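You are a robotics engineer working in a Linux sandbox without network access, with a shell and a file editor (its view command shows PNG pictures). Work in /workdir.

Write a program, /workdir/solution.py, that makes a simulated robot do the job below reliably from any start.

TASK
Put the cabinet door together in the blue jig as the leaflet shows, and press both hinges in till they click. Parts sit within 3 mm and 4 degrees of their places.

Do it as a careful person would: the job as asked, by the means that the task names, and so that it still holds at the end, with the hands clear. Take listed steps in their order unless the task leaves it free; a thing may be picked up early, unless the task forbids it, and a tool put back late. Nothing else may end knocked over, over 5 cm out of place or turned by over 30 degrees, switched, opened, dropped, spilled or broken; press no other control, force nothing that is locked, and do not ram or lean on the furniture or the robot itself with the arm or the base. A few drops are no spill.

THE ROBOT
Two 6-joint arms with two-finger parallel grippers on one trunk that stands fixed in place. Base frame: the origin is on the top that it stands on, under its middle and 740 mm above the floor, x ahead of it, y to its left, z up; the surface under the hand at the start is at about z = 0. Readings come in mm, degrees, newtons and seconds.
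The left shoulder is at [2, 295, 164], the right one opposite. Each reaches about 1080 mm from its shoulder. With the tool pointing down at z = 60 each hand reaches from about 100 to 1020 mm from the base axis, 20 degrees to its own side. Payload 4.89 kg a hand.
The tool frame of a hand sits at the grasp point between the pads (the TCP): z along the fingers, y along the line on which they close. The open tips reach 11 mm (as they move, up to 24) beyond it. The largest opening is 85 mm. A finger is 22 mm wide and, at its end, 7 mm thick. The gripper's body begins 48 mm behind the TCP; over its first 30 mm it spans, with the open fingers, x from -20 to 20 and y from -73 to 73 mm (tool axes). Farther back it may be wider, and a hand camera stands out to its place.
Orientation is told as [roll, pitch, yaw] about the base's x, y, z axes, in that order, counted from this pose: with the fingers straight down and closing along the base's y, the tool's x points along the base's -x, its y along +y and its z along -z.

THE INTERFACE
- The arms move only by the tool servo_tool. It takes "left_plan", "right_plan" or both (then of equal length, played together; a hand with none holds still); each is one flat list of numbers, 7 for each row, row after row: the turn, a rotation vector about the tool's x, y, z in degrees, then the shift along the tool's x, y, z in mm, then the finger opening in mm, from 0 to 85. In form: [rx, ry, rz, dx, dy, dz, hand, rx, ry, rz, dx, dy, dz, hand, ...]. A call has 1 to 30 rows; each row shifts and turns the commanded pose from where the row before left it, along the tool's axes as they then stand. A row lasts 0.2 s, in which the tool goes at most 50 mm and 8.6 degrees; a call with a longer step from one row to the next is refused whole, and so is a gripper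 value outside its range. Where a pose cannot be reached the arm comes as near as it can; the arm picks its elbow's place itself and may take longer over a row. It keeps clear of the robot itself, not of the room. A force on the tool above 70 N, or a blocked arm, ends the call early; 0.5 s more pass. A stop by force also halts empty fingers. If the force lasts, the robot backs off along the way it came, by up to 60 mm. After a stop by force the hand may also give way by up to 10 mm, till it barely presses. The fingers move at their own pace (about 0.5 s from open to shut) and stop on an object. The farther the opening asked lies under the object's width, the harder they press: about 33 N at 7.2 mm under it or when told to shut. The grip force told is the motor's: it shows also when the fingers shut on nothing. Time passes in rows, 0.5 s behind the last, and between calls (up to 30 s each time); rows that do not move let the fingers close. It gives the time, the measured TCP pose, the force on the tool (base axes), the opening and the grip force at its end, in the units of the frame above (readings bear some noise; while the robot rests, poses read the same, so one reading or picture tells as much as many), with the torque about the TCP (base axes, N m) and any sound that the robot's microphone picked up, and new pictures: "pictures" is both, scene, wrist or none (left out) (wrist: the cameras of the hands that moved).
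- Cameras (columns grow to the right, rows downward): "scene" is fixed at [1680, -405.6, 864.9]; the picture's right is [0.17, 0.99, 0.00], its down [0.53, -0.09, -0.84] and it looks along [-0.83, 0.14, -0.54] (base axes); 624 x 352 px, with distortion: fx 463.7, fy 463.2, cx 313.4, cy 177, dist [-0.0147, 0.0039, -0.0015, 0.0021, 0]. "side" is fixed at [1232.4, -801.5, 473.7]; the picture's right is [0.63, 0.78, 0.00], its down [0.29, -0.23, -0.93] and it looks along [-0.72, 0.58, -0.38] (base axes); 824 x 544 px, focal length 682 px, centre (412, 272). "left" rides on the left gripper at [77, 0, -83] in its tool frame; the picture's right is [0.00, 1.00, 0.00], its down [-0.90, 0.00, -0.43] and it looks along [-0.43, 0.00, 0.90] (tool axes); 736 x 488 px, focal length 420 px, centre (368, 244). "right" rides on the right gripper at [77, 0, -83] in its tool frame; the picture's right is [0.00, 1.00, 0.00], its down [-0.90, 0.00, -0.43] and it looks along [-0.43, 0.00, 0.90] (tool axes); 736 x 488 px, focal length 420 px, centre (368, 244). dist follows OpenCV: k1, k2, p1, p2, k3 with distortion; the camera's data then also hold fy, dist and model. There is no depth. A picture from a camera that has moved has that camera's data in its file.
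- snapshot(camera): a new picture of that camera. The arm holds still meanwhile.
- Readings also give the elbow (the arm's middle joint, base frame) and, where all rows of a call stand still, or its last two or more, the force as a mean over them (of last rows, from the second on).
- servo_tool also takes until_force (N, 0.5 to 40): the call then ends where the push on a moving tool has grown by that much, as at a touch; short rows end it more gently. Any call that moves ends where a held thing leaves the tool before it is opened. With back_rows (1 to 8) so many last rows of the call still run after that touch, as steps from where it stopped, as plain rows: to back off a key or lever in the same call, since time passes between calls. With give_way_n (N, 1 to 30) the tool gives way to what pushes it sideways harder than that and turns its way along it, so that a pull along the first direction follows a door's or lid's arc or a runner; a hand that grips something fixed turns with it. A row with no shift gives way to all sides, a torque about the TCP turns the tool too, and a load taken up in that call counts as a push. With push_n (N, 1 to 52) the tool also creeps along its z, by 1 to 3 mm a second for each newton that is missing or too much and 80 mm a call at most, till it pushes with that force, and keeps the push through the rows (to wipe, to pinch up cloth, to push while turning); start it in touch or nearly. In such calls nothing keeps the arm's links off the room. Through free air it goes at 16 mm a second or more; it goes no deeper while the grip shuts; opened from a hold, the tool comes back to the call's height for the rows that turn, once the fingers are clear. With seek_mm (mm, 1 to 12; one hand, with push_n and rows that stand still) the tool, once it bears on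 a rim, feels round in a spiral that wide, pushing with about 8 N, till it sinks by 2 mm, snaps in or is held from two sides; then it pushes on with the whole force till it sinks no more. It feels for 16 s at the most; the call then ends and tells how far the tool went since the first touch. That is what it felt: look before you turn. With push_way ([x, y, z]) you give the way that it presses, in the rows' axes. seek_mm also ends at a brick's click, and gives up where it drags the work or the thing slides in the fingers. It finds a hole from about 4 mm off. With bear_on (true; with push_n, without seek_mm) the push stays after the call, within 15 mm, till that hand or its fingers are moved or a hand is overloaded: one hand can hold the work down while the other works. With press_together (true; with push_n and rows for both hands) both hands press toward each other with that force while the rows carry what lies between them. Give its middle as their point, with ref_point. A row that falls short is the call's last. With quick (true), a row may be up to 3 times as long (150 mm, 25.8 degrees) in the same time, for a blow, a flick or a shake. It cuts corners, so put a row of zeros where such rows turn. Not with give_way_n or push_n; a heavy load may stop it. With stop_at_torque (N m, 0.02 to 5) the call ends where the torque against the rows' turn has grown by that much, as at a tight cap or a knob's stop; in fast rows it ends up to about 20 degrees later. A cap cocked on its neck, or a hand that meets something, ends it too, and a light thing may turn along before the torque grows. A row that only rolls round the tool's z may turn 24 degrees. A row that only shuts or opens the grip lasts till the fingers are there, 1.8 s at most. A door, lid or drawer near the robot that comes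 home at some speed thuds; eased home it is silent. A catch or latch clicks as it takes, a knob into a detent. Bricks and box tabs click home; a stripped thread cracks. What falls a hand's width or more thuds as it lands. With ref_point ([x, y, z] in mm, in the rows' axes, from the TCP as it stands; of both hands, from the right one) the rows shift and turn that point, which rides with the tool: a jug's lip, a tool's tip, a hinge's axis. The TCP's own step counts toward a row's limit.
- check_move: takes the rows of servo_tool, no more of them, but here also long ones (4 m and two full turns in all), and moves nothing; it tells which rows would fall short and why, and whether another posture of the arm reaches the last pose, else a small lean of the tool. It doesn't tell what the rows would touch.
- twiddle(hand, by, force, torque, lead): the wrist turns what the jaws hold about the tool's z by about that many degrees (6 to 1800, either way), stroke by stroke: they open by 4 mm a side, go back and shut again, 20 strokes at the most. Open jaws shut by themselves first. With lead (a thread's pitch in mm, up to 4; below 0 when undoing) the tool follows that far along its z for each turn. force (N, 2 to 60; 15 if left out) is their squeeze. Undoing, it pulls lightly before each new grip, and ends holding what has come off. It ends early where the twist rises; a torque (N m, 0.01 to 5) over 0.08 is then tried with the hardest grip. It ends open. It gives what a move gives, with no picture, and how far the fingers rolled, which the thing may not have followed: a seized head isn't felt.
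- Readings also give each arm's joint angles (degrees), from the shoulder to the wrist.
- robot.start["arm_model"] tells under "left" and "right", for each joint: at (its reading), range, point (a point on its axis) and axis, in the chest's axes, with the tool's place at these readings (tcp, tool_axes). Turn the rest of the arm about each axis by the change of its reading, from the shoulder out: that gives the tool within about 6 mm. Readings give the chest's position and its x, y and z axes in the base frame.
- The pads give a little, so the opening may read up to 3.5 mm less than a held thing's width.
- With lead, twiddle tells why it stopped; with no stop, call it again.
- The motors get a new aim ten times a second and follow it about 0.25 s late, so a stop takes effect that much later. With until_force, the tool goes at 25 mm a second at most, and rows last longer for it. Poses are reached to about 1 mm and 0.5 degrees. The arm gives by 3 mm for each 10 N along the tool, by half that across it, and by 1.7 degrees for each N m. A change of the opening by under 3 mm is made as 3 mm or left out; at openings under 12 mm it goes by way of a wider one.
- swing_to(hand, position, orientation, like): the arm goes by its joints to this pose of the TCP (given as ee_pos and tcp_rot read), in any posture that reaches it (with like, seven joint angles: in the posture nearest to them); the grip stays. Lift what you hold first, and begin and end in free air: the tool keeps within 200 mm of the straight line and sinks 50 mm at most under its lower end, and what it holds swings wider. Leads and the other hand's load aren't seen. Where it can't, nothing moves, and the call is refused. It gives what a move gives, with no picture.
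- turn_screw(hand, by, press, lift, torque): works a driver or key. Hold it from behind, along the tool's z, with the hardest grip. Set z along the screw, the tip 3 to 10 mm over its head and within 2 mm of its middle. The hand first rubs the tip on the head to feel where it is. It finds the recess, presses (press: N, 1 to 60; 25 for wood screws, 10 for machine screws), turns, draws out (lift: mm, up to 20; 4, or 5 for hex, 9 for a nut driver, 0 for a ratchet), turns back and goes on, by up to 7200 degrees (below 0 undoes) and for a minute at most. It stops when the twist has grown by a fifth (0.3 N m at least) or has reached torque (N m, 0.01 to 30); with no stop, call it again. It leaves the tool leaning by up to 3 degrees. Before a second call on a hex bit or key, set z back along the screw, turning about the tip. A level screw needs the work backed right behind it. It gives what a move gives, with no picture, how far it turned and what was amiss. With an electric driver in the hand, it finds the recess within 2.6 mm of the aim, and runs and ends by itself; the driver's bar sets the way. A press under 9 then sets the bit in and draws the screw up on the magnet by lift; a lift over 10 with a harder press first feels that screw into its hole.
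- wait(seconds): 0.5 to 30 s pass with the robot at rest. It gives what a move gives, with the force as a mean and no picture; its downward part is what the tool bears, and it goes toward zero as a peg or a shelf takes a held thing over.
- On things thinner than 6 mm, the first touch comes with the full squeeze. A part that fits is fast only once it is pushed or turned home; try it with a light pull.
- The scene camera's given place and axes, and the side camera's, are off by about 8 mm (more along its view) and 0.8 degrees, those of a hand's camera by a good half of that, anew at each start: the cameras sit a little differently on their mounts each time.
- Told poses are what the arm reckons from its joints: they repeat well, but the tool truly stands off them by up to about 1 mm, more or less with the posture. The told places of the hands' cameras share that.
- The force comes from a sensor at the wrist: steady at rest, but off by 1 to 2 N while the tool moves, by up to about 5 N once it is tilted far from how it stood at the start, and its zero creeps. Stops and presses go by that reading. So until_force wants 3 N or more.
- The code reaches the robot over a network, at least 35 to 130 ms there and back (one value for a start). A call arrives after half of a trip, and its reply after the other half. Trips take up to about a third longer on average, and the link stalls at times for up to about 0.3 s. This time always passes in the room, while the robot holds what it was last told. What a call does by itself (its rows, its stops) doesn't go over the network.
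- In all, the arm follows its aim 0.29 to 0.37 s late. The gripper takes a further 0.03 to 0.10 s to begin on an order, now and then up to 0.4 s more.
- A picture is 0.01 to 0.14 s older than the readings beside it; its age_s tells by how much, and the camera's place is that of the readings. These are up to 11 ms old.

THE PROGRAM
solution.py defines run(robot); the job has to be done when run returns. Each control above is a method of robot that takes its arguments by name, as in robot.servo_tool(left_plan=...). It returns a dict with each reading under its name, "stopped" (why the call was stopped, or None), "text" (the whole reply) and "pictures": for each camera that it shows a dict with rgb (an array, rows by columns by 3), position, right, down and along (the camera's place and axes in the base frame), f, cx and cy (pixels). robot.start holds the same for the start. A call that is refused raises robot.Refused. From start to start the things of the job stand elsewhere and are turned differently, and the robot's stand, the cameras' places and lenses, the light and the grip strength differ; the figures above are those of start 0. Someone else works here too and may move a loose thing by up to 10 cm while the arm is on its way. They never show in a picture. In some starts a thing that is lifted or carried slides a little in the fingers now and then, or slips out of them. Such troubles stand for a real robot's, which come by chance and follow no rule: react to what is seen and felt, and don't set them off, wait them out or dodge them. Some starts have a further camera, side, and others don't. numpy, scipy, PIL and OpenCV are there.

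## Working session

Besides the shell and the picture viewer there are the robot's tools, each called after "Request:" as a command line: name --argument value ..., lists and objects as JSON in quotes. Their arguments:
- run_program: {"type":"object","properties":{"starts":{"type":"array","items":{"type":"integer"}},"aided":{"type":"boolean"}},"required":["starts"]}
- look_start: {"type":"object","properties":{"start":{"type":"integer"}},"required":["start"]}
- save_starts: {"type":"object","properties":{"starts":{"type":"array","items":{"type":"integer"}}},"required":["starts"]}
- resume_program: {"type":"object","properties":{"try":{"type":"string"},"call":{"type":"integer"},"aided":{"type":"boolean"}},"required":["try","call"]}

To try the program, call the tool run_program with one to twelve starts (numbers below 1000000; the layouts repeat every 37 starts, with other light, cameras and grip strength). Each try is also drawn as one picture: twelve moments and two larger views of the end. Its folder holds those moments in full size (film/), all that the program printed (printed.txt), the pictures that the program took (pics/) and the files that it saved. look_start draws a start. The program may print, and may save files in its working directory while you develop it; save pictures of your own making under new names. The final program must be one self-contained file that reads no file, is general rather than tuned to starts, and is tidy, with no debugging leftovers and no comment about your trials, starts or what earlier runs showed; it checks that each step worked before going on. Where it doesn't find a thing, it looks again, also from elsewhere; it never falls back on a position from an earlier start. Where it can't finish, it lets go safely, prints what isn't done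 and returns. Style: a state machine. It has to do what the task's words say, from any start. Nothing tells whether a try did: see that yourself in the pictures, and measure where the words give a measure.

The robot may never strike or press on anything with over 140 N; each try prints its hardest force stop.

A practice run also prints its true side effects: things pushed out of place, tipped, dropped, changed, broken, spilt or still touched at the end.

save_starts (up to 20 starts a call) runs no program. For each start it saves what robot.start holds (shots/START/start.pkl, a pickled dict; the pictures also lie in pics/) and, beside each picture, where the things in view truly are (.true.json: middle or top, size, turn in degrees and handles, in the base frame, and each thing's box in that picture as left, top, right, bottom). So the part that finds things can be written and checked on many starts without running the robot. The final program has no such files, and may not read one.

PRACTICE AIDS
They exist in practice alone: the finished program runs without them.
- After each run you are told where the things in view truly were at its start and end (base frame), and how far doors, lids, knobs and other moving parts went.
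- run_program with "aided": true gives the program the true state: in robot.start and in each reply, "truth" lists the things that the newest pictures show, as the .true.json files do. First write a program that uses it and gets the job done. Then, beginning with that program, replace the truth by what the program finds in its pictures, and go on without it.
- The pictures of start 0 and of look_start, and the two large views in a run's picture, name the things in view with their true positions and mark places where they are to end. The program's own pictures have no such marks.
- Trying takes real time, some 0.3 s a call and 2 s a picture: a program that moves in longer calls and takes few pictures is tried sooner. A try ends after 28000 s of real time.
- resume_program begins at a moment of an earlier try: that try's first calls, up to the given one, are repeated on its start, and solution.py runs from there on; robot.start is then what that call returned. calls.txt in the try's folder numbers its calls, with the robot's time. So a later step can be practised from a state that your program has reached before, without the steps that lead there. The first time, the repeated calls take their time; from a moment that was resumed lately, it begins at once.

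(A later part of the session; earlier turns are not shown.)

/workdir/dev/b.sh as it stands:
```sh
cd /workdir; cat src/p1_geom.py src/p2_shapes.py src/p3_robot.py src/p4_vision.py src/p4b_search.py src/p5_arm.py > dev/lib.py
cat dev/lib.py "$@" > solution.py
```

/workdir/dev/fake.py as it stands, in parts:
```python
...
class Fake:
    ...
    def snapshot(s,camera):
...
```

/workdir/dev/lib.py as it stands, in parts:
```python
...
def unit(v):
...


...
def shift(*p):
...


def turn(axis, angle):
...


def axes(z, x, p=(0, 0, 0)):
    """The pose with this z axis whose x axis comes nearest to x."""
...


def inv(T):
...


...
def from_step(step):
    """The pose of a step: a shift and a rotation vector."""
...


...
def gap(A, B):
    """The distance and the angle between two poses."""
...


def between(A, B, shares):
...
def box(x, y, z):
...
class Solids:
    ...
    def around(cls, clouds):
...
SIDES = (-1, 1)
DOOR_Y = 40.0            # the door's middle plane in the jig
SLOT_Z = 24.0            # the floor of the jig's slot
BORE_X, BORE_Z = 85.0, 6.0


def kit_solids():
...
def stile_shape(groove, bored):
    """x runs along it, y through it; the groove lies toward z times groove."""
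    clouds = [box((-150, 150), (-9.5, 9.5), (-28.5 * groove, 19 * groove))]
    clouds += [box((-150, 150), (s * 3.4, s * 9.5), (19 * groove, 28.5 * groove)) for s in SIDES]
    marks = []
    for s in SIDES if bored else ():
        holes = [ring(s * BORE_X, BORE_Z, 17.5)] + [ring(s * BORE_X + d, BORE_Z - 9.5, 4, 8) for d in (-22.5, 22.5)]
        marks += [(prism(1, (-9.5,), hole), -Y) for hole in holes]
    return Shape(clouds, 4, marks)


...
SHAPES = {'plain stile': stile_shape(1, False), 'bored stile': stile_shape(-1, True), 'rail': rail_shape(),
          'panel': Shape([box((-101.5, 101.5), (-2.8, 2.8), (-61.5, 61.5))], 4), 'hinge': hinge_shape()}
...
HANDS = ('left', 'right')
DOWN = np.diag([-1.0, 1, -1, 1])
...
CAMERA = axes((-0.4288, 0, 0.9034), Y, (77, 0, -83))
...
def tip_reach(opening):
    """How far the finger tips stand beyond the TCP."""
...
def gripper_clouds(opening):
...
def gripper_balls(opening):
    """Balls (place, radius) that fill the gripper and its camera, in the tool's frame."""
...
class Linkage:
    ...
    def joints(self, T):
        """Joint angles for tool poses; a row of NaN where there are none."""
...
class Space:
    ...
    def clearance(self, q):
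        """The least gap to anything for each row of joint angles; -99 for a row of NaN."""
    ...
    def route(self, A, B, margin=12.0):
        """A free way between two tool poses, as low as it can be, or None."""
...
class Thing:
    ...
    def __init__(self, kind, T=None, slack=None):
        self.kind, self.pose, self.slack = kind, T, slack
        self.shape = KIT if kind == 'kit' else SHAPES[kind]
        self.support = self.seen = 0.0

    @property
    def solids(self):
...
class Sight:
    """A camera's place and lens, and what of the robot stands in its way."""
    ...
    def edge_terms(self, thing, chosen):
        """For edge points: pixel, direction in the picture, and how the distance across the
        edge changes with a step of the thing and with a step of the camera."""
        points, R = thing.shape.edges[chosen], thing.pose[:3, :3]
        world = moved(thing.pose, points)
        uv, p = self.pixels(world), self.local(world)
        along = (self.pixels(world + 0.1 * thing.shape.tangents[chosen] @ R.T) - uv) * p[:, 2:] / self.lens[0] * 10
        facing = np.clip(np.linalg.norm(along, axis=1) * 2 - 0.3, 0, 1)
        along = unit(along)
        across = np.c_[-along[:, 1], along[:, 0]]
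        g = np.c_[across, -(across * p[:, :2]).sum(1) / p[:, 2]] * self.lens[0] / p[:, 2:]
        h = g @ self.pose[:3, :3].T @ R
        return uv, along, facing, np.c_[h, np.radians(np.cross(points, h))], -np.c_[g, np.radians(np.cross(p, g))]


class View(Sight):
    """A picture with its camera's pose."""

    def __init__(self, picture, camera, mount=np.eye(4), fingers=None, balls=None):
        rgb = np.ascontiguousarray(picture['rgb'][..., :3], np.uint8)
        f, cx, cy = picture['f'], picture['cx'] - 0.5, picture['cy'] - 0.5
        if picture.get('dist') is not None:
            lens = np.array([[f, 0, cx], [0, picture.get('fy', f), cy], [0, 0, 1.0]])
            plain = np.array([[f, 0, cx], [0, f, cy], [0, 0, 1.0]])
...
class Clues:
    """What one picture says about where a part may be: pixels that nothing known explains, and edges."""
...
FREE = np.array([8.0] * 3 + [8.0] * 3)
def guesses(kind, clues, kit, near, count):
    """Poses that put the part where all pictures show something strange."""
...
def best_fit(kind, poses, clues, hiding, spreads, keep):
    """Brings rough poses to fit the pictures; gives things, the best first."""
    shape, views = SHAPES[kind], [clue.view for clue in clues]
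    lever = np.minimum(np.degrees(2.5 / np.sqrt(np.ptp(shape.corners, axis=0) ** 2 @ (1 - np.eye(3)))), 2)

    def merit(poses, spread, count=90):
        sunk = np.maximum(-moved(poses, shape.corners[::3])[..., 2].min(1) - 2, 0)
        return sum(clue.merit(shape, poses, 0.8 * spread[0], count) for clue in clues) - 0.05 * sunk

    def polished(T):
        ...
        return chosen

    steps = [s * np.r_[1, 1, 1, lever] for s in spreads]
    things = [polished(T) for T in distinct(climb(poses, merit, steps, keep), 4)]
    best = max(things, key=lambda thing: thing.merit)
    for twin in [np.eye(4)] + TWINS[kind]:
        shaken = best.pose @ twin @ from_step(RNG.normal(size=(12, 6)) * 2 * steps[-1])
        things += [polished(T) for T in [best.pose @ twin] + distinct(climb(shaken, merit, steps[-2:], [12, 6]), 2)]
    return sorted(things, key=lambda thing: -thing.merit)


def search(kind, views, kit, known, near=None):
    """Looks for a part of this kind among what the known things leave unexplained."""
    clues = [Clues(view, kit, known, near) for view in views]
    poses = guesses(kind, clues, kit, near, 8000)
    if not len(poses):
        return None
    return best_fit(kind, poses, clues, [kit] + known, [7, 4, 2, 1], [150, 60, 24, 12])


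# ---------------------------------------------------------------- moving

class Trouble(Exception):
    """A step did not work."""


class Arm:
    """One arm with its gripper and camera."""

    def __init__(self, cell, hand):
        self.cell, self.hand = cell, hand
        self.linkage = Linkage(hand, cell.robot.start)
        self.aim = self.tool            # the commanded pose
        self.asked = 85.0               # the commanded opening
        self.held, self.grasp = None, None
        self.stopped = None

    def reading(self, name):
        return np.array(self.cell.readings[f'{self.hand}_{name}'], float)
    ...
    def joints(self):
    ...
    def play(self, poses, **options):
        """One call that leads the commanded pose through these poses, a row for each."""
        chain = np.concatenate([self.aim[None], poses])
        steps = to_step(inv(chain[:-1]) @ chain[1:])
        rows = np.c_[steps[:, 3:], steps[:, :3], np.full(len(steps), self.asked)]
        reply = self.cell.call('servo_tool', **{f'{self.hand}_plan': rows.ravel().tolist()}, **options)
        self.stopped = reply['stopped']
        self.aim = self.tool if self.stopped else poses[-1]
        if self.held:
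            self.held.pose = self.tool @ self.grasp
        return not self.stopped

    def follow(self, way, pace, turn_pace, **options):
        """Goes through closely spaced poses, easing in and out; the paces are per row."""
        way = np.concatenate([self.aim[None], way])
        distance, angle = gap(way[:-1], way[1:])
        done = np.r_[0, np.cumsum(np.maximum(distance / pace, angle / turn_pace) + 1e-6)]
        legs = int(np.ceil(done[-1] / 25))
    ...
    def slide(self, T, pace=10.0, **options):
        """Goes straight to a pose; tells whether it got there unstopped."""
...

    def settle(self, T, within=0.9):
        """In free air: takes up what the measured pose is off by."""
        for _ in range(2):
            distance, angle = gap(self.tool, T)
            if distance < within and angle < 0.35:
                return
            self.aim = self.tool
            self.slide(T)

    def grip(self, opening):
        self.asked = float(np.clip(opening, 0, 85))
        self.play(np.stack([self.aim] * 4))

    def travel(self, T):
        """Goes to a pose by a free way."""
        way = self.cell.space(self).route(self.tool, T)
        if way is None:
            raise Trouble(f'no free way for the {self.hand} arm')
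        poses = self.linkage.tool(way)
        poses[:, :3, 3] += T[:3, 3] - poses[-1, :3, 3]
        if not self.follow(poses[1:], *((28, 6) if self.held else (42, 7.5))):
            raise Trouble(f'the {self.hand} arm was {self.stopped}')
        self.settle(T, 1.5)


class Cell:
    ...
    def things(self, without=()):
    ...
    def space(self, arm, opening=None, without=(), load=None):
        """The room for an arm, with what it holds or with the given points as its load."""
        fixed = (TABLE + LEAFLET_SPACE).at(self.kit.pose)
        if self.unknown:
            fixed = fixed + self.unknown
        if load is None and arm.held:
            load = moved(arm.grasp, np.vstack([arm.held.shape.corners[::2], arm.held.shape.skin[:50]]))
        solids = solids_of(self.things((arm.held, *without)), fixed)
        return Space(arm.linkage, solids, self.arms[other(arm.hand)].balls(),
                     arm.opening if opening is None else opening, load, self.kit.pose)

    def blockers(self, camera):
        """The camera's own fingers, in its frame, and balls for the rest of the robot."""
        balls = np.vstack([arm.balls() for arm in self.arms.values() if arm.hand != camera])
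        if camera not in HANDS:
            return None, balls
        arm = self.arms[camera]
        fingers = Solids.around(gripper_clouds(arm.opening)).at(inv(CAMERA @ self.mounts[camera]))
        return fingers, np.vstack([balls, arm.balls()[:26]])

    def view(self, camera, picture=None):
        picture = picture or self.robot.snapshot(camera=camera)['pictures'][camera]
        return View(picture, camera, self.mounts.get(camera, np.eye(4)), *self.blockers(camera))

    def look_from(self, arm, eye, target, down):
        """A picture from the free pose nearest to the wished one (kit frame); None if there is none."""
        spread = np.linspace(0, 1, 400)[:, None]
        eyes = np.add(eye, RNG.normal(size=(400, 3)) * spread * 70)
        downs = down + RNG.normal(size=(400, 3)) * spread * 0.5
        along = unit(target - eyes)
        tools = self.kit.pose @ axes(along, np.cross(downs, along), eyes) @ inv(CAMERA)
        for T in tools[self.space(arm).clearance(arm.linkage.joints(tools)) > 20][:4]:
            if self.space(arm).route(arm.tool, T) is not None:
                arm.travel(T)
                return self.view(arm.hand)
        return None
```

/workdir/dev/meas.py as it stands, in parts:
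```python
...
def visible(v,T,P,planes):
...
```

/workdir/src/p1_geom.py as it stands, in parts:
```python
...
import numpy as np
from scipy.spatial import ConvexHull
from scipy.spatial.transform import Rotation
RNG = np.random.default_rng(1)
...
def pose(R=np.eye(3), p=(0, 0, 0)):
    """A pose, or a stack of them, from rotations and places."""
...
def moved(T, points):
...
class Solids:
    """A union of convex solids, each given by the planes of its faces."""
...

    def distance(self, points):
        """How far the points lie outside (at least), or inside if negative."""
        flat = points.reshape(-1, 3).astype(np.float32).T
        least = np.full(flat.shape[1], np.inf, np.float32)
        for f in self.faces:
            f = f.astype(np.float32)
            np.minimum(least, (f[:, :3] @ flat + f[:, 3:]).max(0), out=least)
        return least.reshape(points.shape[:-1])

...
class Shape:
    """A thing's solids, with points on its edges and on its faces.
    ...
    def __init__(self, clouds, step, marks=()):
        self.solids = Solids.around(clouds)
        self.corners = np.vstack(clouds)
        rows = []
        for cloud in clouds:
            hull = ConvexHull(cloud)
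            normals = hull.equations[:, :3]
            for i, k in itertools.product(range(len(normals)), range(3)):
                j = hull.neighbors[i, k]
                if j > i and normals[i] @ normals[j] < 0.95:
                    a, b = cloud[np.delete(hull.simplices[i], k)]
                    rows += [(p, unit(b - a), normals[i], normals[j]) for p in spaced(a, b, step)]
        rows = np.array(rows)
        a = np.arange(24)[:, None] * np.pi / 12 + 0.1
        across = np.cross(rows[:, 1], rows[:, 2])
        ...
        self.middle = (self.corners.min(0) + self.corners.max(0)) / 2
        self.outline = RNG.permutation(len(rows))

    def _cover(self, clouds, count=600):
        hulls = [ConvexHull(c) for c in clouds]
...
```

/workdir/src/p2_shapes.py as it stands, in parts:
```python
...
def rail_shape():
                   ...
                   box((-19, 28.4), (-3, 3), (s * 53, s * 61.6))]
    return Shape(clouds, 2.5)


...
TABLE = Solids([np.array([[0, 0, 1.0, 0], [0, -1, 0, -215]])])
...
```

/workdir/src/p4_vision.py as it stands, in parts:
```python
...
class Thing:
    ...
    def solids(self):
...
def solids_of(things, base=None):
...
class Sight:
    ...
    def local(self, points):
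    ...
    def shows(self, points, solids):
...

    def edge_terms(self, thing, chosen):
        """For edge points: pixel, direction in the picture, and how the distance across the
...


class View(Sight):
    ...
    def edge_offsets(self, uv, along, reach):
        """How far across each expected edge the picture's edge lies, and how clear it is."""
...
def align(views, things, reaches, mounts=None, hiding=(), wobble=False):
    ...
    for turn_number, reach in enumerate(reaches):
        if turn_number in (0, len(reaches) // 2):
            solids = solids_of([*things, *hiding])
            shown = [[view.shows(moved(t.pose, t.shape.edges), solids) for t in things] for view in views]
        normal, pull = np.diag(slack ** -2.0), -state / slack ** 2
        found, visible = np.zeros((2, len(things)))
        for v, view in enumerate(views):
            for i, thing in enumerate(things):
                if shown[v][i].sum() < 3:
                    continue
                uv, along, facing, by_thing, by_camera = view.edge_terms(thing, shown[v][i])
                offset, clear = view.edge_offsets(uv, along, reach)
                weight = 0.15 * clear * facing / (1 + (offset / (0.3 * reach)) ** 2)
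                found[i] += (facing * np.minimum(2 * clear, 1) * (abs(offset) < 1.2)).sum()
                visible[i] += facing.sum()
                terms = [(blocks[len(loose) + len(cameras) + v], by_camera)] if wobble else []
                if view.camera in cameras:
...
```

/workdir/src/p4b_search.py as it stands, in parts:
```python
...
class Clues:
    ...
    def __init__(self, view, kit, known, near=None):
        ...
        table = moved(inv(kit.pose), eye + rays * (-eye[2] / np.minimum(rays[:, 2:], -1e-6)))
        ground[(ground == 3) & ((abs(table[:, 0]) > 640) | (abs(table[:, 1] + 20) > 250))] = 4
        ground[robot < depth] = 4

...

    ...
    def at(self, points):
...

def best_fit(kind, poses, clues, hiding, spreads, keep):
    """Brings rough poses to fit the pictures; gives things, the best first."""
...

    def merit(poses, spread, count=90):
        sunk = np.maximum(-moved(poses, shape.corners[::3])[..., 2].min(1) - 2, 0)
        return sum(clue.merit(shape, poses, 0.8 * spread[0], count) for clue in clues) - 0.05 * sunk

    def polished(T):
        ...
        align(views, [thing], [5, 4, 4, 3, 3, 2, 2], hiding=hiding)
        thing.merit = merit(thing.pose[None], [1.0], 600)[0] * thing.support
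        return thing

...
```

View /workdir/pics/m.png

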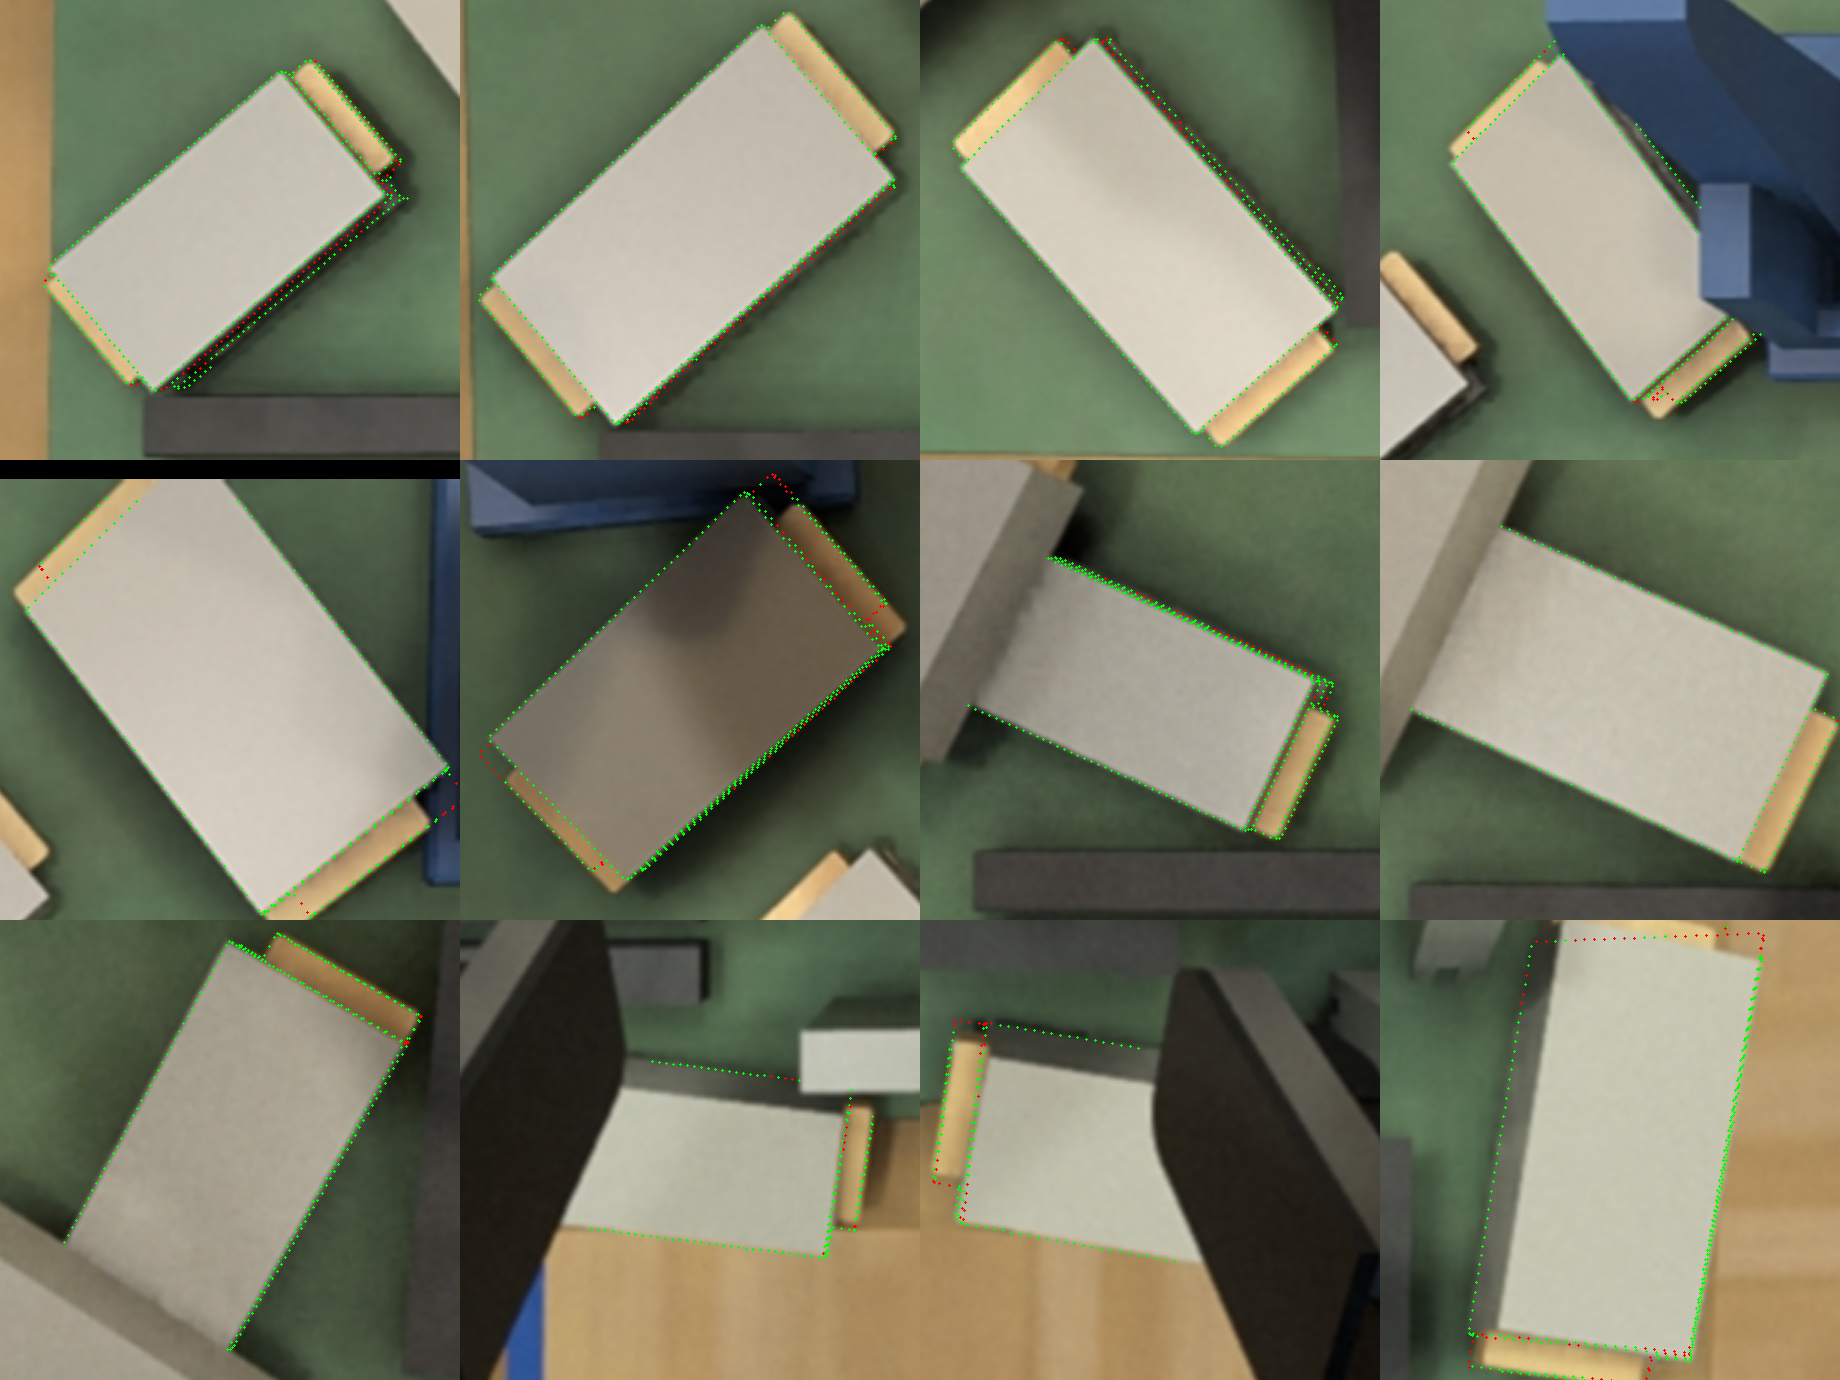

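```bash
cd /workdir && python3 - <<'E'
p='src/p1_geom.py';s=open(p).read()
s=s.replace("from scipy.spatial import ConvexHull","from scipy.spatial import ConvexHull, cKDTree")
s=s.replace("""        self.outline = RNG.permutation(len(rows))
""","""        self.outline = RNG.permutation(len(rows))
        self.step, self.weights = step, np.ones(len(rows))
""")
s=s.replace('''    def distance(self, points):''','''    def near(self, points, reach):
        """Only the solids that come within reach of the points."""
        close = [f for f in self.faces if (points @ f[:, :3].T + f[:, 3]).max(1).min() < reach]
        return Solids(close or self.faces[:1])

    def distance(self, points):''')
open(p,'w').write(s)
p='src/p2_shapes.py';s=open(p).read()
s=s.replace("""    return Shape(clouds, 2.5)
""","""    shape = Shape(clouds, 2.5)
    # The tenons' ends tell on which side the groove lies.
    shape.weights[(abs(shape.edges[:, 2]) > 53.5) & (abs(shape.edges[:, 0]) > 18.5)] = 5
    return shape
""")
open(p,'w').write(s)
p='src/p4_vision.py';s=open(p).read()
s=s.replace('''    def edge_terms(self''','''    def lone_edges(self, thing, solids):
        """Which edge points show, and for each of them 1 / the number of edges that run together there."""
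        world = moved(thing.pose, thing.shape.edges)
        shown = self.shows(world, solids)
        if shown.sum() < 3:
            return shown, np.ones(shown.sum())
        uv, along = self.edge_terms(thing, shown)[:2]
        world, tangents = world[shown], thing.shape.tangents[shown] @ thing.pose[:3, :3].T
        spacing = thing.shape.step * self.lens[0] / self.local(world)[:, 2]
        i, j = cKDTree(uv).query_pairs(np.median(spacing) / 2 + 3, output_type='ndarray').T
        apart = uv[j] - uv[i]
        together = ((abs((along[i] * along[j]).sum(1)) > 0.9) & (abs((apart * along[i]).sum(1)) < spacing[i] / 2)
                    & (abs(apart[:, 0] * along[i, 1] - apart[:, 1] * along[i, 0]) < 2.5)
                    & (np.linalg.norm(np.cross(world[j] - world[i], tangents[i]), axis=1) > 0.8))
        return shown, 1 / (1 + np.bincount(np.r_[i[together], j[together]], minlength=len(uv)))

    def edge_terms(self''')
s=s.replace("""            shown = [[view.shows(moved(t.pose, t.shape.edges), solids) for t in things] for view in views]
""","""            edges = [[view.lone_edges(thing, solids) for thing in things] for view in views]
""")
s=s.replace("if turn_number in (0, len(reaches) // 2):","if turn_number in (0, len(reaches) // 2, len(reaches) - 1):")
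s=s.replace("""            for i, thing in enumerate(things):
                if shown[v][i].sum() < 3:
                    continue
                uv, along, facing, by_thing, by_camera = view.edge_terms(thing, shown[v][i])
                offset, clear = view.edge_offsets(uv, along, reach)
                weight = 0.15 * clear * facing / (1 + (offset / (0.3 * reach)) ** 2)
                found[i] += (facing * np.minimum(2 * clear, 1) * (abs(offset) < 1.2)).sum()
                visible[i] += facing.sum()
""","""            for i, (thing, (shown, lone)) in enumerate(zip(things, edges[v])):
                if len(lone) < 3:
                    continue
                uv, along, facing, by_thing, by_camera = view.edge_terms(thing, shown)
                offset, clear = view.edge_offsets(uv, along, reach)
                weight = 0.15 * clear * facing * lone ** 2 / (1 + (offset / (0.3 * reach)) ** 2)
                counts = facing * lone * thing.shape.weights[shown]
                found[i] += counts @ (np.minimum(2 * clear, 1) * (abs(offset) < 1.2))
                visible[i] += counts.sum()
""")
open(p,'w').write(s)
p='src/p4b_search.py';s=open(p).read()
s=s.replace("""        ground[(ground == 3) & ((abs(table[:, 0]) > 640) | (abs(table[:, 1] + 20) > 250))] = 4
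""","""        beyond = (abs(table[:, 0]) > 640) | (table[:, 1] < -330) | (table[:, 1] > np.where(table[:, 0] < 10, 175, 230))
        ground[(ground == 3) & beyond] = 4
""")
s=s.replace("""    def merit(poses, spread, count=90):
        sunk = np.maximum(-moved(poses, shape.corners[::3])[..., 2].min(1) - 2, 0)
        return sum(clue.merit(shape, poses, 0.8 * spread[0], count) for clue in clues) - 0.05 * sunk
""","""    solids = solids_of(hiding, TABLE.at(hiding[0].pose))
    probes = np.vstack([shape.corners[RNG.permutation(len(shape.corners))[:30]], shape.skin[:20]])

    def merit(poses, spread, count=90):
        total = sum(clue.merit(shape, poses, 0.8 * spread[0], count) for clue in clues)
        if resting and len(poses) < 3000:
            points = moved(poses, probes)
            height = solids.near(points[:, 0], 320).distance(points).min(1)
            total -= 0.1 * np.maximum(-height - 1 - spread[0] / 2, 0) + 0.03 * np.maximum(height - 5 - spread[0], 0)
        return total
""").replace("hiding, spreads, keep):","hiding, spreads, keep, resting=True):")
s=s.replace("thing.merit = merit(thing.pose[None], [1.0], 600)[0] * thing.support","thing.merit = max(merit(thing.pose[None], [1.0], 600)[0], 0) ** 0.5 * thing.support")
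open(p,'w').write(s)
E
sh dev/b.sh dev/t2.py; cd dev; python3 c2.py; python3 c5.py | grep -v "hinge.*up \[-\?0.0\? *-\?0.0\?1\? *1" | cut -c1-150
```

```text
0 plain stile [-0.2  0.6 -0.8] up [ 0. -0.  1.] tilt 0 sup 0.96 seen 1402 merit 2.44 twin ['2.17 0.93'] 9.3s
0 rail        [ 0.7 -0.3  0.3] up [ 0.01  1.   -0.  ] tilt 90 sup 0.91 seen 1211 merit 2.20 twin ['1.79 0.81'] 6.8s
0 rail        [0.5 0.2 0.5] up [-0.23  0.97  0.01] tilt 90 sup 0.92 seen  958 merit 2.05 twin ['1.72 0.76'] 6.7s
0 hinge       [0.5 1.4 1.8] up [-0.49 -0.35  0.8 ] tilt 37 sup 0.83 seen  418 merit 0.91 twin ['0.25 0.35'] 4.7s
1 plain stile [-0.  -0.2 -0.7] up [-0.  0.  1.] tilt 0 sup 0.96 seen 1443 merit 2.47 twin ['2.14 0.96'] 7.9s
1 rail        [ 0.3 -0.3  1. ] up [-0.01  1.   -0.  ] tilt 90 sup 0.90 seen  983 merit 2.12 twin ['1.78 0.75'] 4.8s
1 rail        [-0.3 -0.4  0.6] up [-0.01  1.   -0.01] tilt 90 sup 0.89 seen 1070 merit 2.09 twin ['1.74 0.75'] 4.8s
1 hinge       [-0.1 -0.2  1.2] up [0.08 0.02 1.  ] tilt 4 sup 0.87 seen 1215 merit 2.12 twin [] 6.6s
1 hinge       [0.1 0.  0.6] up [0.2  0.03 0.98] tilt 11 sup 0.84 seen  921 merit 1.69 twin [] 6.0s
2 plain stile [-0.1 -0.3 -0.9] up [ 0. -0.  1.] tilt 0 sup 0.98 seen 1338 merit 2.39 twin ['2.12 0.96'] 8.0s
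2 rail        [-0.5  0.4  0.4] up [-0.01  1.   -0.  ] tilt 90 sup 0.97 seen 1061 merit 2.18 twin ['1.55 0.68'] 4.2s
2 rail        [-0.6  0.7  0.5] up [-0.01 -1.    0.01] tilt 90 sup 0.92 seen 1031 merit 1.92 twin ['1.57 0.74'] 5.0s
2 hinge       [-0.   0.2  1.2] up [0.01 0.   1.  ] tilt 0 sup 0.92 seen 1256 merit 2.30 twin [] 7.2s
2 hinge       [-0.1  0.8  1. ] up [-0.42  0.05  0.9 ] tilt 25 sup 0.88 seen  640 merit 1.36 twin ['0.91 0.68'] 5.2s
4 plain stile [-0.1 -0.3 -0.7] up [0. 0. 1.] tilt 0 sup 0.93 seen 1460 merit 2.35 twin ['2.00 0.94'] 5.9s
4 rail        [ 0.4 -0.3  0.9] up [-0.01  1.   -0.  ] tilt 90 sup 0.91 seen 1102 merit 2.29 twin ['1.81 0.76'] 5.5s
4 rail        [-0.   0.3  0.9] up [ 0.22 -0.98  0.  ] tilt 90 sup 0.97 seen 1302 merit 2.15 twin ['1.42 0.64'] 5.4s
4 hinge       [-0.2  0.1  1.3] up [ 0. -0.  1.] tilt 0 sup 0.89 seen 1171 merit 2.21 twin [] 5.4s
4 hinge       [0.3 0.1 0.7] up [-0.3   0.    0.96] tilt 17 sup 0.86 seen 1001 merit 1.86 twin [] 5.0s
5 plain stile [-0.1 -0.3 -0.1] up [0.01 0.01 1.  ] tilt 0 sup 0.92 seen 1333 merit 2.24 twin ['1.88 0.91'] 6.1s
5 rail        [-0.7 -0.2  1.2] up [-0.    1.    0.01] tilt 90 sup 0.97 seen  908 merit 2.33 twin ['1.90 0.81'] 5.8s
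5 rail        [ 0.4 -0.3  0.9] up [ 0.27 -0.96  0.05] tilt 88 sup 0.92 seen 1096 merit 1.88 twin ['1.36 0.65'] 5.2s
5 hinge       [ 0.4  1.  -1.2] up [-0.02 -0.    1.  ] tilt 0 sup 0.97 seen  301 merit 1.25 twin [] 5.4s
8 plain stile [-28.5  19.8  12. ] up [ 0.02  0.95 -0.31] tilt 90 sup 0.84 seen  236 merit 1.26 twin ['1.07 0.84'] 6.7s
8 rail        [ 1.1 -1.   1.2] up [-0.01  0.99  0.11] tilt 98 sup 0.84 seen 1003 merit 1.71 twin ['1.47 0.69'] 5.8s
8 rail        [ 0.3 -1.  -0.3] up [-0.02  1.    0.  ] tilt 90 sup 0.92 seen  858 merit 1.91 twin ['1.59 0.73'] 6.4s
8 hinge       [0.4 1.  0.6] up [-0.38  0.18  0.91] tilt 26 sup 0.81 seen  838 merit 1.44 twin [] 4.8s
13 plain stile [-0.3  0.4 -0.5] up [-0. -0.  1.] tilt 0 sup 0.96 seen 1553 merit 2.46 twin ['2.19 0.95'] 9.5s
13 rail        [-0.5  0.1  1. ] up [ 0.   -0.82  0.57] tilt 55 sup 0.83 seen 1533 merit 2.20 twin ['1.74 0.67'] 5.8s
13 rail        [-1.  -0.1  0.5] up [-0.15  0.97  0.2 ] tilt 102 sup 0.83 seen 1344 merit 1.81 twin ['1.34 0.67'] 6.2s
13 hinge       [0.  0.4 0.8] up [0.06 0.07 1.  ] tilt 5 sup 0.90 seen  648 merit 1.75 twin [] 6.4s
16 plain stile [ 0.   0.7 -0.7] up [ 0. -0.  1.] tilt 0 sup 0.96 seen 1424 merit 2.40 twin ['2.07 0.93'] 7.7s
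16 rail        [-0.1  0.5  0.5] up [-0.01  1.   -0.  ] tilt 90 sup 0.96 seen 1110 merit 2.28 twin ['1.62 0.69'] 5.0s
16 rail        [ 0.1 -0.1  0.8] up [0.   0.21 0.98] tilt 12 sup 0.90 seen 1516 merit 2.05 twin ['1.51 0.71'] 6.1s
16 hinge       [-0.1  0.2  1.3] up [0.01 0.01 1.  ] tilt 0 sup 0.91 seen 1249 merit 2.26 twin [] 6.5s
16 hinge       [-0.5  0.   0.5] up [-0.3   0.01  0.95] tilt 17 sup 0.88 seen  738 merit 1.68 twin [] 6.7s
19 plain stile [-0.  -0.2  0.4] up [ 0. -0.  1.] tilt 0 sup 0.96 seen 1213 merit 2.15 twin ['1.85 0.95'] 8.0s
19 rail        [ 0.1 -0.4  1. ] up [-0.01  1.    0.01] tilt 90 sup 0.89 seen 1104 merit 2.13 twin ['1.68 0.72'] 4.0s
19 rail        [-0.3 -0.4  0.5] up [-0.    1.   -0.01] tilt 90 sup 0.90 seen  986 merit 2.17 twin ['1.64 0.76'] 4.7s
19 hinge       [ 0.5 -0.5  0.5] up [ 0. -0.  1.] tilt 0 sup 0.87 seen  640 merit 1.69 twin [] 3.9s
23 plain stile [ 0.1 -0.1 -0.5] up [-0. -0.  1.] tilt 0 sup 0.94 seen 1502 merit 2.36 twin ['1.93 0.89'] 6.2s
23 rail        [-0.4 -0.   1.3] up [-0.   -1.    0.07] tilt 86 sup 0.97 seen 1075 merit 2.39 twin ['1.56 0.67'] 4.5s
23 rail        [ 0.7 -0.3  1.6] up [-0.02  1.   -0.06] tilt 87 sup 0.92 seen  663 merit 1.86 twin ['1.54 0.77'] 4.7s
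23 hinge       [-0.4  0.4  1.3] up [0.03 0.02 1.  ] tilt 0 sup 0.94 seen  499 merit 1.45 twin [] 4.2s
25 plain stile [ 0.  -0.2 -0.8] up [-0.  0.  1.] tilt 0 sup 0.94 seen 1368 merit 2.36 twin ['1.95 0.93'] 7.3s
25 rail        [-0.1  0.4  1.7] up [-0.02  1.    0.03] tilt 90 sup 0.74 seen 1036 merit 1.78 twin ['1.48 0.64'] 5.0s
25 rail        [-0.2  0.1  1.7] up [ 0.37 -0.93  0.  ] tilt 90 sup 0.98 seen 1066 merit 1.88 twin ['1.19 0.64'] 4.2s
25 hinge       [-0.1  0.2  1.3] up [0.01 0.   1.  ] tilt 0 sup 0.90 seen 1203 merit 2.22 twin [] 5.9s
25 hinge       [-0.5 -0.2  0.4] up [-0.29 -0.01  0.96] tilt 17 sup 0.91 seen  689 merit 1.85 twin [] 5.3s
26 plain stile [-0.  -0.3 -0.8] up [-0.  0.  1.] tilt 0 sup 0.92 seen 1336 merit 2.26 twin ['1.95 0.86'] 8.1s
26 rail        [-0.6  0.2  0.4] up [0. 1. 0.] tilt 90 sup 0.88 seen 1081 merit 1.97 twin ['1.55 0.74'] 4.7s
26 rail        [-0.4  0.6  0.6] up [-0.02  0.99 -0.12] tilt 83 sup 0.98 seen  854 merit 2.01 twin ['1.65 0.77'] 4.2s
26 hinge       [-0.6  0.   1.1] up [ 0.06 -0.06  1.  ] tilt 5 sup 0.85 seen 1329 merit 2.27 twin [] 5.4s
26 hinge       [-0.4  0.9  0.8] up [-0.25 -0.39  0.89] tilt 28 sup 0.83 seen  521 merit 1.23 twin [] 4.3s
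```

```bash
cd /workdir && python3 - <<'E'
p='src/p2_shapes.py';s=open(p).read()
s=s.replace("""    return Shape(clouds, 4, marks)
""","""    shape = Shape(clouds, 4, marks)
    shape.weights[(shape.sides[:, 0] == shape.sides[:, 1]).all(1)] = 3
    return shape
""")
open(p,'w').write(s)

p='src/p4_vision.py';s=open(p).read()
s=s.replace("""        self.support = self.seen = 0.0

""","""        self.support = self.seen = self.merit = 0.0

    @property
    def middle(self):
        return moved(self.pose, self.shape.middle[None])[0]

""")
s=s.replace('''class View(Sight):''','''    def knowledge(self, thing, solids):
        """The information matrix that this sight gives about the thing's pose."""
        shown, lone = self.lone_edges(thing, solids)
        if len(lone) < 3:
            return np.zeros((6, 6))
        _, _, facing, J, _ = self.edge_terms(thing, shown)
        sharp = J.T @ (J * (0.02 * thing.shape.step * facing * lone ** 2)[:, None])
        return sharp @ np.linalg.inv(np.eye(6) + np.diag([0.02] * 3 + [0.005] * 3) @ sharp)


class View(Sight):''').replace("np.radians(np.cross(p, g))]\n\n\n    def knowledge","np.radians(np.cross(p, g))]\n\n    def knowledge")
open(p,'w').write(s)

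p='src/p4b_search.py';s=open(p).read()
a=s.index('def search')
s=s[:a]+'''def search(kind, views, kit, known, near=None):
    """Looks for a part of this kind among what the known things leave unexplained; None if it isn't there."""
    clues = [Clues(view, kit, known, near) for view in views]
    poses = guesses(kind, clues, kit, near, 8000)
    if kind == 'panel':
        poses = np.concatenate([poses, [kit.pose @ PANEL_CLIPS]])
    if not len(poses):
        return None
    thing = best_fit(kind, poses, clues, [kit] + known, [7, 4, 2, 1], [150, 60, 24, 12])
    return thing if is_credible(thing, clues, [kit] + known) else None


def refit(part, views, kit, known):
    """The part as these pictures show it near its known pose; None if it isn't there."""
    clues = [Clues(view, kit, known, part.middle) for view in views]
    poses = part.pose @ from_step(RNG.normal(size=(40, 6)) * np.linspace(0, 4, 40)[:, None])
    thing = best_fit(part.kind, poses, clues, [kit] + known, [2, 1], [16, 8])
    return thing if is_credible(thing, clues, [kit] + known) else None


def is_credible(thing, clues, hiding):
    """Whether the thing's edges were found, and its faces lie on pixels that nothing else explains."""
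    points, solids = moved(thing.pose, thing.shape.skin), solids_of([thing] + hiding)
    votes = np.concatenate([clue.at(points[clue.view.shows(points, solids)]) for clue in clues] + [[0]])
    thing.cover = (votes > 0.3).sum() / max((abs(votes) > 0.3).sum(), 10)
    return thing.seen > 60 and thing.support > 0.62 and thing.cover > (0.5 if thing.kind == 'hinge' else 0.75)
'''
s=s.replace("    return sorted(things, key=lambda thing: -thing.merit)\n","    return max(things, key=lambda thing: thing.merit)\n").replace("gives things, the best first.","gives the best as a thing.")
open(p,'w').write(s)
p='src/p2_shapes.py';s=open(p).read()
s=s.replace("BORE_X, BORE_Z = 85.0, 6.0\n","BORE_X, BORE_Z = 85.0, 6.0\nPANEL_CLIPS = shift(295, DOOR_Y, 73.5)\n")
open(p,'w').write(s)

p='src/p5_arm.py';s=open(p).read()
s=s.replace("""        self.aim = self.tool if self.stopped else poses[-1]
        if self.held:
            self.held.pose = self.tool @ self.grasp
        return not self.stopped
""","""        self.aim = self.tool if self.stopped else poses[-1]
        if self.stopped and "row's line" in self.stopped:
            line = np.concatenate([between(a, b, np.linspace(0, 1, 21)) for a, b in zip(chain, chain[1:])])
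            self.aim = line[np.add(*gap(line, self.tool)).argmin()]
        if self.held:
            self.held.pose = self.tool @ self.grasp
            if self.opening < self.width - 4:
                raise Dropped(f'the {self.held.kind} slipped out of the {self.hand} hand')
        return not self.stopped
""")
s=s.replace('''class Arm:''','''class Dropped(Trouble):
    """A part left the fingers."""


class Arm:''')
s=s.replace("self.held, self.grasp = None, None\n","self.held = self.grasp = self.width = None      # the part, its pose in the tool's frame, the opening\n")
s=s.replace('''    def settle(self''','''    def feel(self, T, force=6.0, pace=2.0):
        """Goes slowly to a pose, stopping at a touch; tells whether it got there."""
        return self.slide(T, pace, until_force=force)

    def settle(self''')
s=s.replace('''        self.asked = float(np.clip(opening, 0, 85))
        self.play(np.stack([self.aim] * 4))
''','''        self.asked = float(np.clip(opening, 0, 85))
        self.play(np.stack([self.aim] * 4))

    def let_go(self):
        self.held = None
        self.grip(self.opening + 14)
''')
s=s.replace('''        way = self.cell.space(self).route(self.tool, T)
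        if way is None:''','''        if way is None:
            way = self.cell.space(self).route(self.tool, T)
        if way is None:''').replace("def travel(self, T):","def travel(self, T, way=None):")
a=s.index("    def blockers")
s=s[:a]+'''    def blockers(self, camera):
        """The camera's own fingers, in its frame, and balls for the rest of the robot."""
        balls = np.vstack([arm.balls() for arm in self.arms.values() if arm.hand != camera])
        if camera not in HANDS:
            return None, balls
        arm = self.arms[camera]
        fingers = Solids.around(gripper_clouds(arm.opening)).at(inv(CAMERA @ self.mounts[camera]))
        return fingers, np.vstack([balls, arm.balls()[:26]])

    def view(self, camera, picture=None):
        picture = picture or self.robot.snapshot(camera=camera)['pictures'][camera]
        return View(picture, camera, self.mounts.get(camera, np.eye(4)), *self.blockers(camera))

    def first_view(self, arm, tools):
        """A picture from the first of these tool poses that the arm gets to; None if there is none."""
        space = self.space(arm)
        for T in tools[:6]:
            way = space.route(arm.tool, T)
            if way is not None:
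                arm.travel(T, way)
                return self.view(arm.hand)
        return None

    def look_from(self, arm, eye, target, down):
        """A picture from the free pose nearest to the wished one (kit frame)."""
        spread = np.linspace(0, 1, 400)[:, None]
        eyes = np.add(eye, RNG.normal(size=(400, 3)) * spread * 70)
        downs = down + RNG.normal(size=(400, 3)) * spread * 0.5
        along = unit(target - eyes)
        tools = self.kit.pose @ axes(along, np.cross(downs, along), eyes) @ inv(CAMERA)
        return self.first_view(arm, tools[self.space(arm).clearance(arm.linkage.joints(tools)) > 20])

    def look_at(self, arm, thing, earlier=(), focus=None, steepest=0.6, nearest=210):
        """A picture from where it adds most to what the earlier views tell about the thing."""
        points = thing.shape.corners if focus is None else focus
        target = moved(thing.pose, points).mean(0)
        away = unit(RNG.normal(size=(5000, 3)))
        away = away[away[:, 2] > steepest]
        eyes = target + away * (nearest + RNG.exponential(60, (len(away), 1)))
        cameras = axes(-away, RNG.normal(size=away.shape), eyes) @ turn(X, -9)
        tools = cameras @ inv(CAMERA)
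        q = arm.linkage.joints(tools)
        effort = abs(q - arm.joints) @ [1, 1, 1, 0.5, 0.5, 0.4]
        some = np.argsort(effort)[:500]
        some = some[self.space(arm).clearance(q[some]) > 22]
        some = RNG.permutation(some[:200])[:90]

        solids, like = solids_of(self.things()), self.robot.start['pictures'][arm.hand]
        known = np.diag(FREE ** -2) + sum(view.knowledge(thing, solids) for view in earlier)
        levers = np.concatenate([np.broadcast_to(np.eye(3), (len(points), 3, 3)),
                                 np.radians(np.cross(points[:, None], np.eye(3)))], 2).reshape(-1, 6)
        fingers, balls = self.blockers(arm.hand)
        costs = []
        for i in some:
            sight = Sight(cameras[i], (like['f'], like['cx'], like['cy']), like['rgb'].shape[1::-1], fingers, balls[:-26])
            doubt = np.linalg.inv(known + sight.knowledge(thing, solids))
            costs.append(np.log(((levers @ doubt) * levers).sum()) + effort[i] / 400)
        return self.first_view(arm, tools[some[np.argsort(costs)]])

    def park(self, arm):
        """Takes an arm out of the other one's way."""
        side = 1 if arm.hand == 'left' else -1
        rest = shift(400, side * 440, 400) @ DOWN
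        if gap(arm.tool, rest)[0] > 10:
            arm.travel(rest)
'''
open(p,'w').write(s)
E
cat > src/p6_grasp.py <<'E'


# ---------------------------------------------------------------- choosing grips

def both_ways(*values):
    return sorted({s * v for v in values for s in SIDES})


STILE_PINCHES = [(1, 19, box(both_ways(0, 25, 50), (0,), both_ways(0, 5.5, 12))),
                 (2, 57, box(both_ways(0, 25, 50), both_ways(0, 7), (0,)))]
# Per kind: the axis on which the fingers close, the width there, and places for the middle between the tips.
PINCHES = {'plain stile': STILE_PINCHES, 'bored stile': STILE_PINCHES,
           'panel': [(1, 5.6, box(both_ways(0, 35, 70, 82), (0,), both_ways(0, 28, 42)))],
           'rail': [(0, 57, box((0,), both_ways(0, 5.5, 7.5), both_ways(0, 10, 18, 26, 34))),
                    (1, 19, box(both_ways(0, 8), (0,), both_ways(0, 12, 24, 34)))],
           'hinge': [(1, 15.8, box((21, 27, 38, 50), (0,), (2.8, 5.5, 13))), (0, 34, box((0,), (0,), (-1.5,)))]}
BACKING = np.array([0, 6, 14, 24, 38, 60.0])    # stations on the way to a grip
LIFT = 35.0


class Grips:
    """Ways to hold a kind of part at one width: tool poses in the part's frame, and how good each is."""

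    def __init__(self, kind, axis, width, tips):
        self.axis, self.width = axis, width
        closing, solids = np.eye(3)[axis], SHAPES[kind].solids
        level = turn(closing, np.arange(0, 360, 15)) @ axes(np.roll(closing, 1), np.roll(closing, 2))
        turned = np.concatenate([level, level @ turn(Z, 180)])
        tools = (shift(tips)[:, None] @ turned @ shift(0, 0, -tip_reach(width))).reshape(-1, 4, 4)
        pad = box(np.linspace(-10, 10, 6), (0,), tip_reach(width) - np.linspace(1, 36, 14))
        touch = np.array([solids.distance(moved(tools, pad + s * (width / 2 - 1.5) * Y)) < 0 for s in SIDES])
        area = touch.sum(2).min(0)
        balls = gripper_balls(width + 6)
        clear = (solids.distance(moved(tools, balls[:, :3])) - balls[:, 3]).min(1) > 1
        good = clear & (area >= 12)
        middles = moved(tools[good], (touch.all(0)[good] @ pad / area[good, None])[:, None])[:, 0]
        self.tools = tools[good]
        slant = np.degrees(np.arccos(np.minimum(abs(self.tools[:, :3, 2]).max(1), 1)))
        self.quality = 0.7 * np.log(area[good]) - np.linalg.norm(middles, axis=1) / 35 - slant / 30


GRIPS = {kind: [Grips(kind, *pinch) for pinch in pinches] for kind, pinches in PINCHES.items()}


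class Plan:
    """A grip on a part, with the opening to come in with and the pose that the part is to reach."""

    def __init__(self, grips, tool, opening, goal, merit):
        self.grips, self.tool, self.opening, self.goal, self.merit = grips, tool, opening, goal, merit


def room(space, stations, least):
    """The least clearance over each row's stations (tool poses); rows under least aren't followed up."""
    gaps = np.full(len(stations[0]), np.inf)
    for tools in stations:
        live = gaps >= least
        if live.any():
            gaps[live] = np.minimum(gaps[live], space.clearance(space.linkage.joints(tools[live])))
    return gaps


def backed(tools):
    return [tools @ shift(0, 0, -back) for back in BACKING]


def taking_room(cell, arm, part, grips, tools):
    """For taking the part with these grips: the clearance, and the opening to come in with."""
    tools = part.pose @ tools
    shut = room(cell.space(arm, grips.width, [part]), [tools, shift(0, 0, LIFT) @ tools], 0.9)
    gaps, openings = np.full(len(tools), -99.0), np.zeros(len(tools))
    for play, least in ((24, 4), (16, 2.5), (10, 1.5)):
        left = (shut >= 0.9) & (openings == 0)
        coming = room(cell.space(arm, grips.width + play), backed(tools[left]), least)
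        fits = np.flatnonzero(left)[coming >= least]
        gaps[fits] = np.minimum(coming[coming >= least], shut[fits] + 4)
        openings[fits] = grips.width + play
    return gaps, openings


def placing_room(cell, arm, part, width, tools, goal, gates):
    """The hand's clearance in bringing the part through the gates to the goal, and in leaving it."""
    way = [shift(gate) @ goal @ tools for gate in [np.zeros(3), *gates]]
    gaps = room(cell.space(arm, width, [part], np.zeros((0, 3))), way, 0.5)
    live = gaps >= 0.5
    leaving = room(cell.space(arm, width + 14, [part], np.zeros((0, 3))), backed(goal @ tools[live]), 0.5)
    gaps[live] = np.minimum(gaps[live] + 4, leaving)
    return gaps


def plans(cell, arm, part, goals):
    """Grips with which the arm can take the part and bring it to one of the goals (pose, gates); the best first."""
    found = []
    for grips in GRIPS[part.kind]:
        taking, openings = taking_room(cell, arm, part, grips, grips.tools)
        some = np.flatnonzero(taking > 0)
        for goal, gates in goals if len(some) else ():
            placing = placing_room(cell, arm, part, grips.width, grips.tools[some], goal, gates)
            for i, gaps in zip(some[placing >= 0.5], placing[placing >= 0.5]):
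                merit = grips.quality[i] + min(taking[i], 6) / 6 + min(gaps, 6) / 6
                found.append(Plan(grips, grips.tools[i], openings[i], (goal, gates), merit))
    return sorted(found, key=lambda plan: -plan.merit)


def load_points(part):
    return np.vstack([part.shape.corners[::max(1, len(part.shape.corners) // 30)], part.shape.skin[:60]])


def is_pinned(cell, part):
    """Whether another loose part lies on this one."""
    others = solids_of(cell.things([part]))
    return any(others.distance(moved(shift(0, 0, h) @ part.pose, part.shape.skin)).min() < -3 for h in (8, 16, 28))


def is_feasible(cell, arm, part, plan):
    """Whether there are free ways to the grip, and with the part from there to the first gate."""
    goal, gates = plan.goal
    tool = part.pose @ plan.tool
    coming = cell.space(arm, plan.opening)
    if coming.route(arm.tool, tool @ shift(0, 0, -BACKING[-1])) is None:
        return False
    carrying = cell.space(arm, plan.grips.width, [part], moved(inv(plan.tool), load_points(part)))
    return carrying.route(shift(0, 0, LIFT) @ tool, shift(gates[0]) @ goal @ plan.tool) is not None
E
python3 - <<'E'
p='/workdir/src/p5_arm.py';s=open(p).read()
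s=s.replace("load = moved(arm.grasp, np.vstack([arm.held.shape.corners[::2], arm.held.shape.skin[:50]]))","load = moved(arm.grasp, load_points(arm.held))")
open(p,'w').write(s)
E
cat > dev/b.sh <<'E'
cd /workdir; cat src/p1_geom.py src/p2_shapes.py src/p3_robot.py src/p4_vision.py src/p4b_search.py src/p5_arm.py src/p6_grasp.py $(ls src/p7*.py 2>/dev/null) > dev/lib.py
cat dev/lib.py "$@" > solution.py
E
sh dev/b.sh dev/t2.py; cd dev; time python3 -c "
from data import *
for k,g in GRIPS.items():
    for a in g:
        i=a.quality.argmax();print(k,a.axis,len(a.tools),a.quality.max().round(2),a.tools[i][:3,3],a.tools[i][:3,2])
"
```

```text
plain stile 1 508 2.92 [-0.    0.   12.29] [ 0.  0. -1.]
plain stile 2 256 1.96 [ 0.   12.48  0.  ] [-0. -1.  0.]
bored stile 1 508 2.92 [-0.    0.   12.29] [ 0.  0. -1.]
bored stile 2 256 1.96 [ 0.   12.48  0.  ] [-0. -1.  0.]
panel 1 768 2.57 [  0.    0.  -24.4] [0. 0. 1.]
rail 0 1196 2.22 [ 0.   11.98 -0.  ] [ 0. -1.  0.]
rail 1 696 2.8 [16.29  0.    0.  ] [-1.  0. -0.]
hinge 1 296 1.66 [45.39  0.   13.  ] [-1.  0. -0.]
hinge 0 6 1.75 [  0.    -0.   -24.72] [0. 0. 1.]
real	0m1.311s
user	0m1.573s
sys	0m0.246s
```

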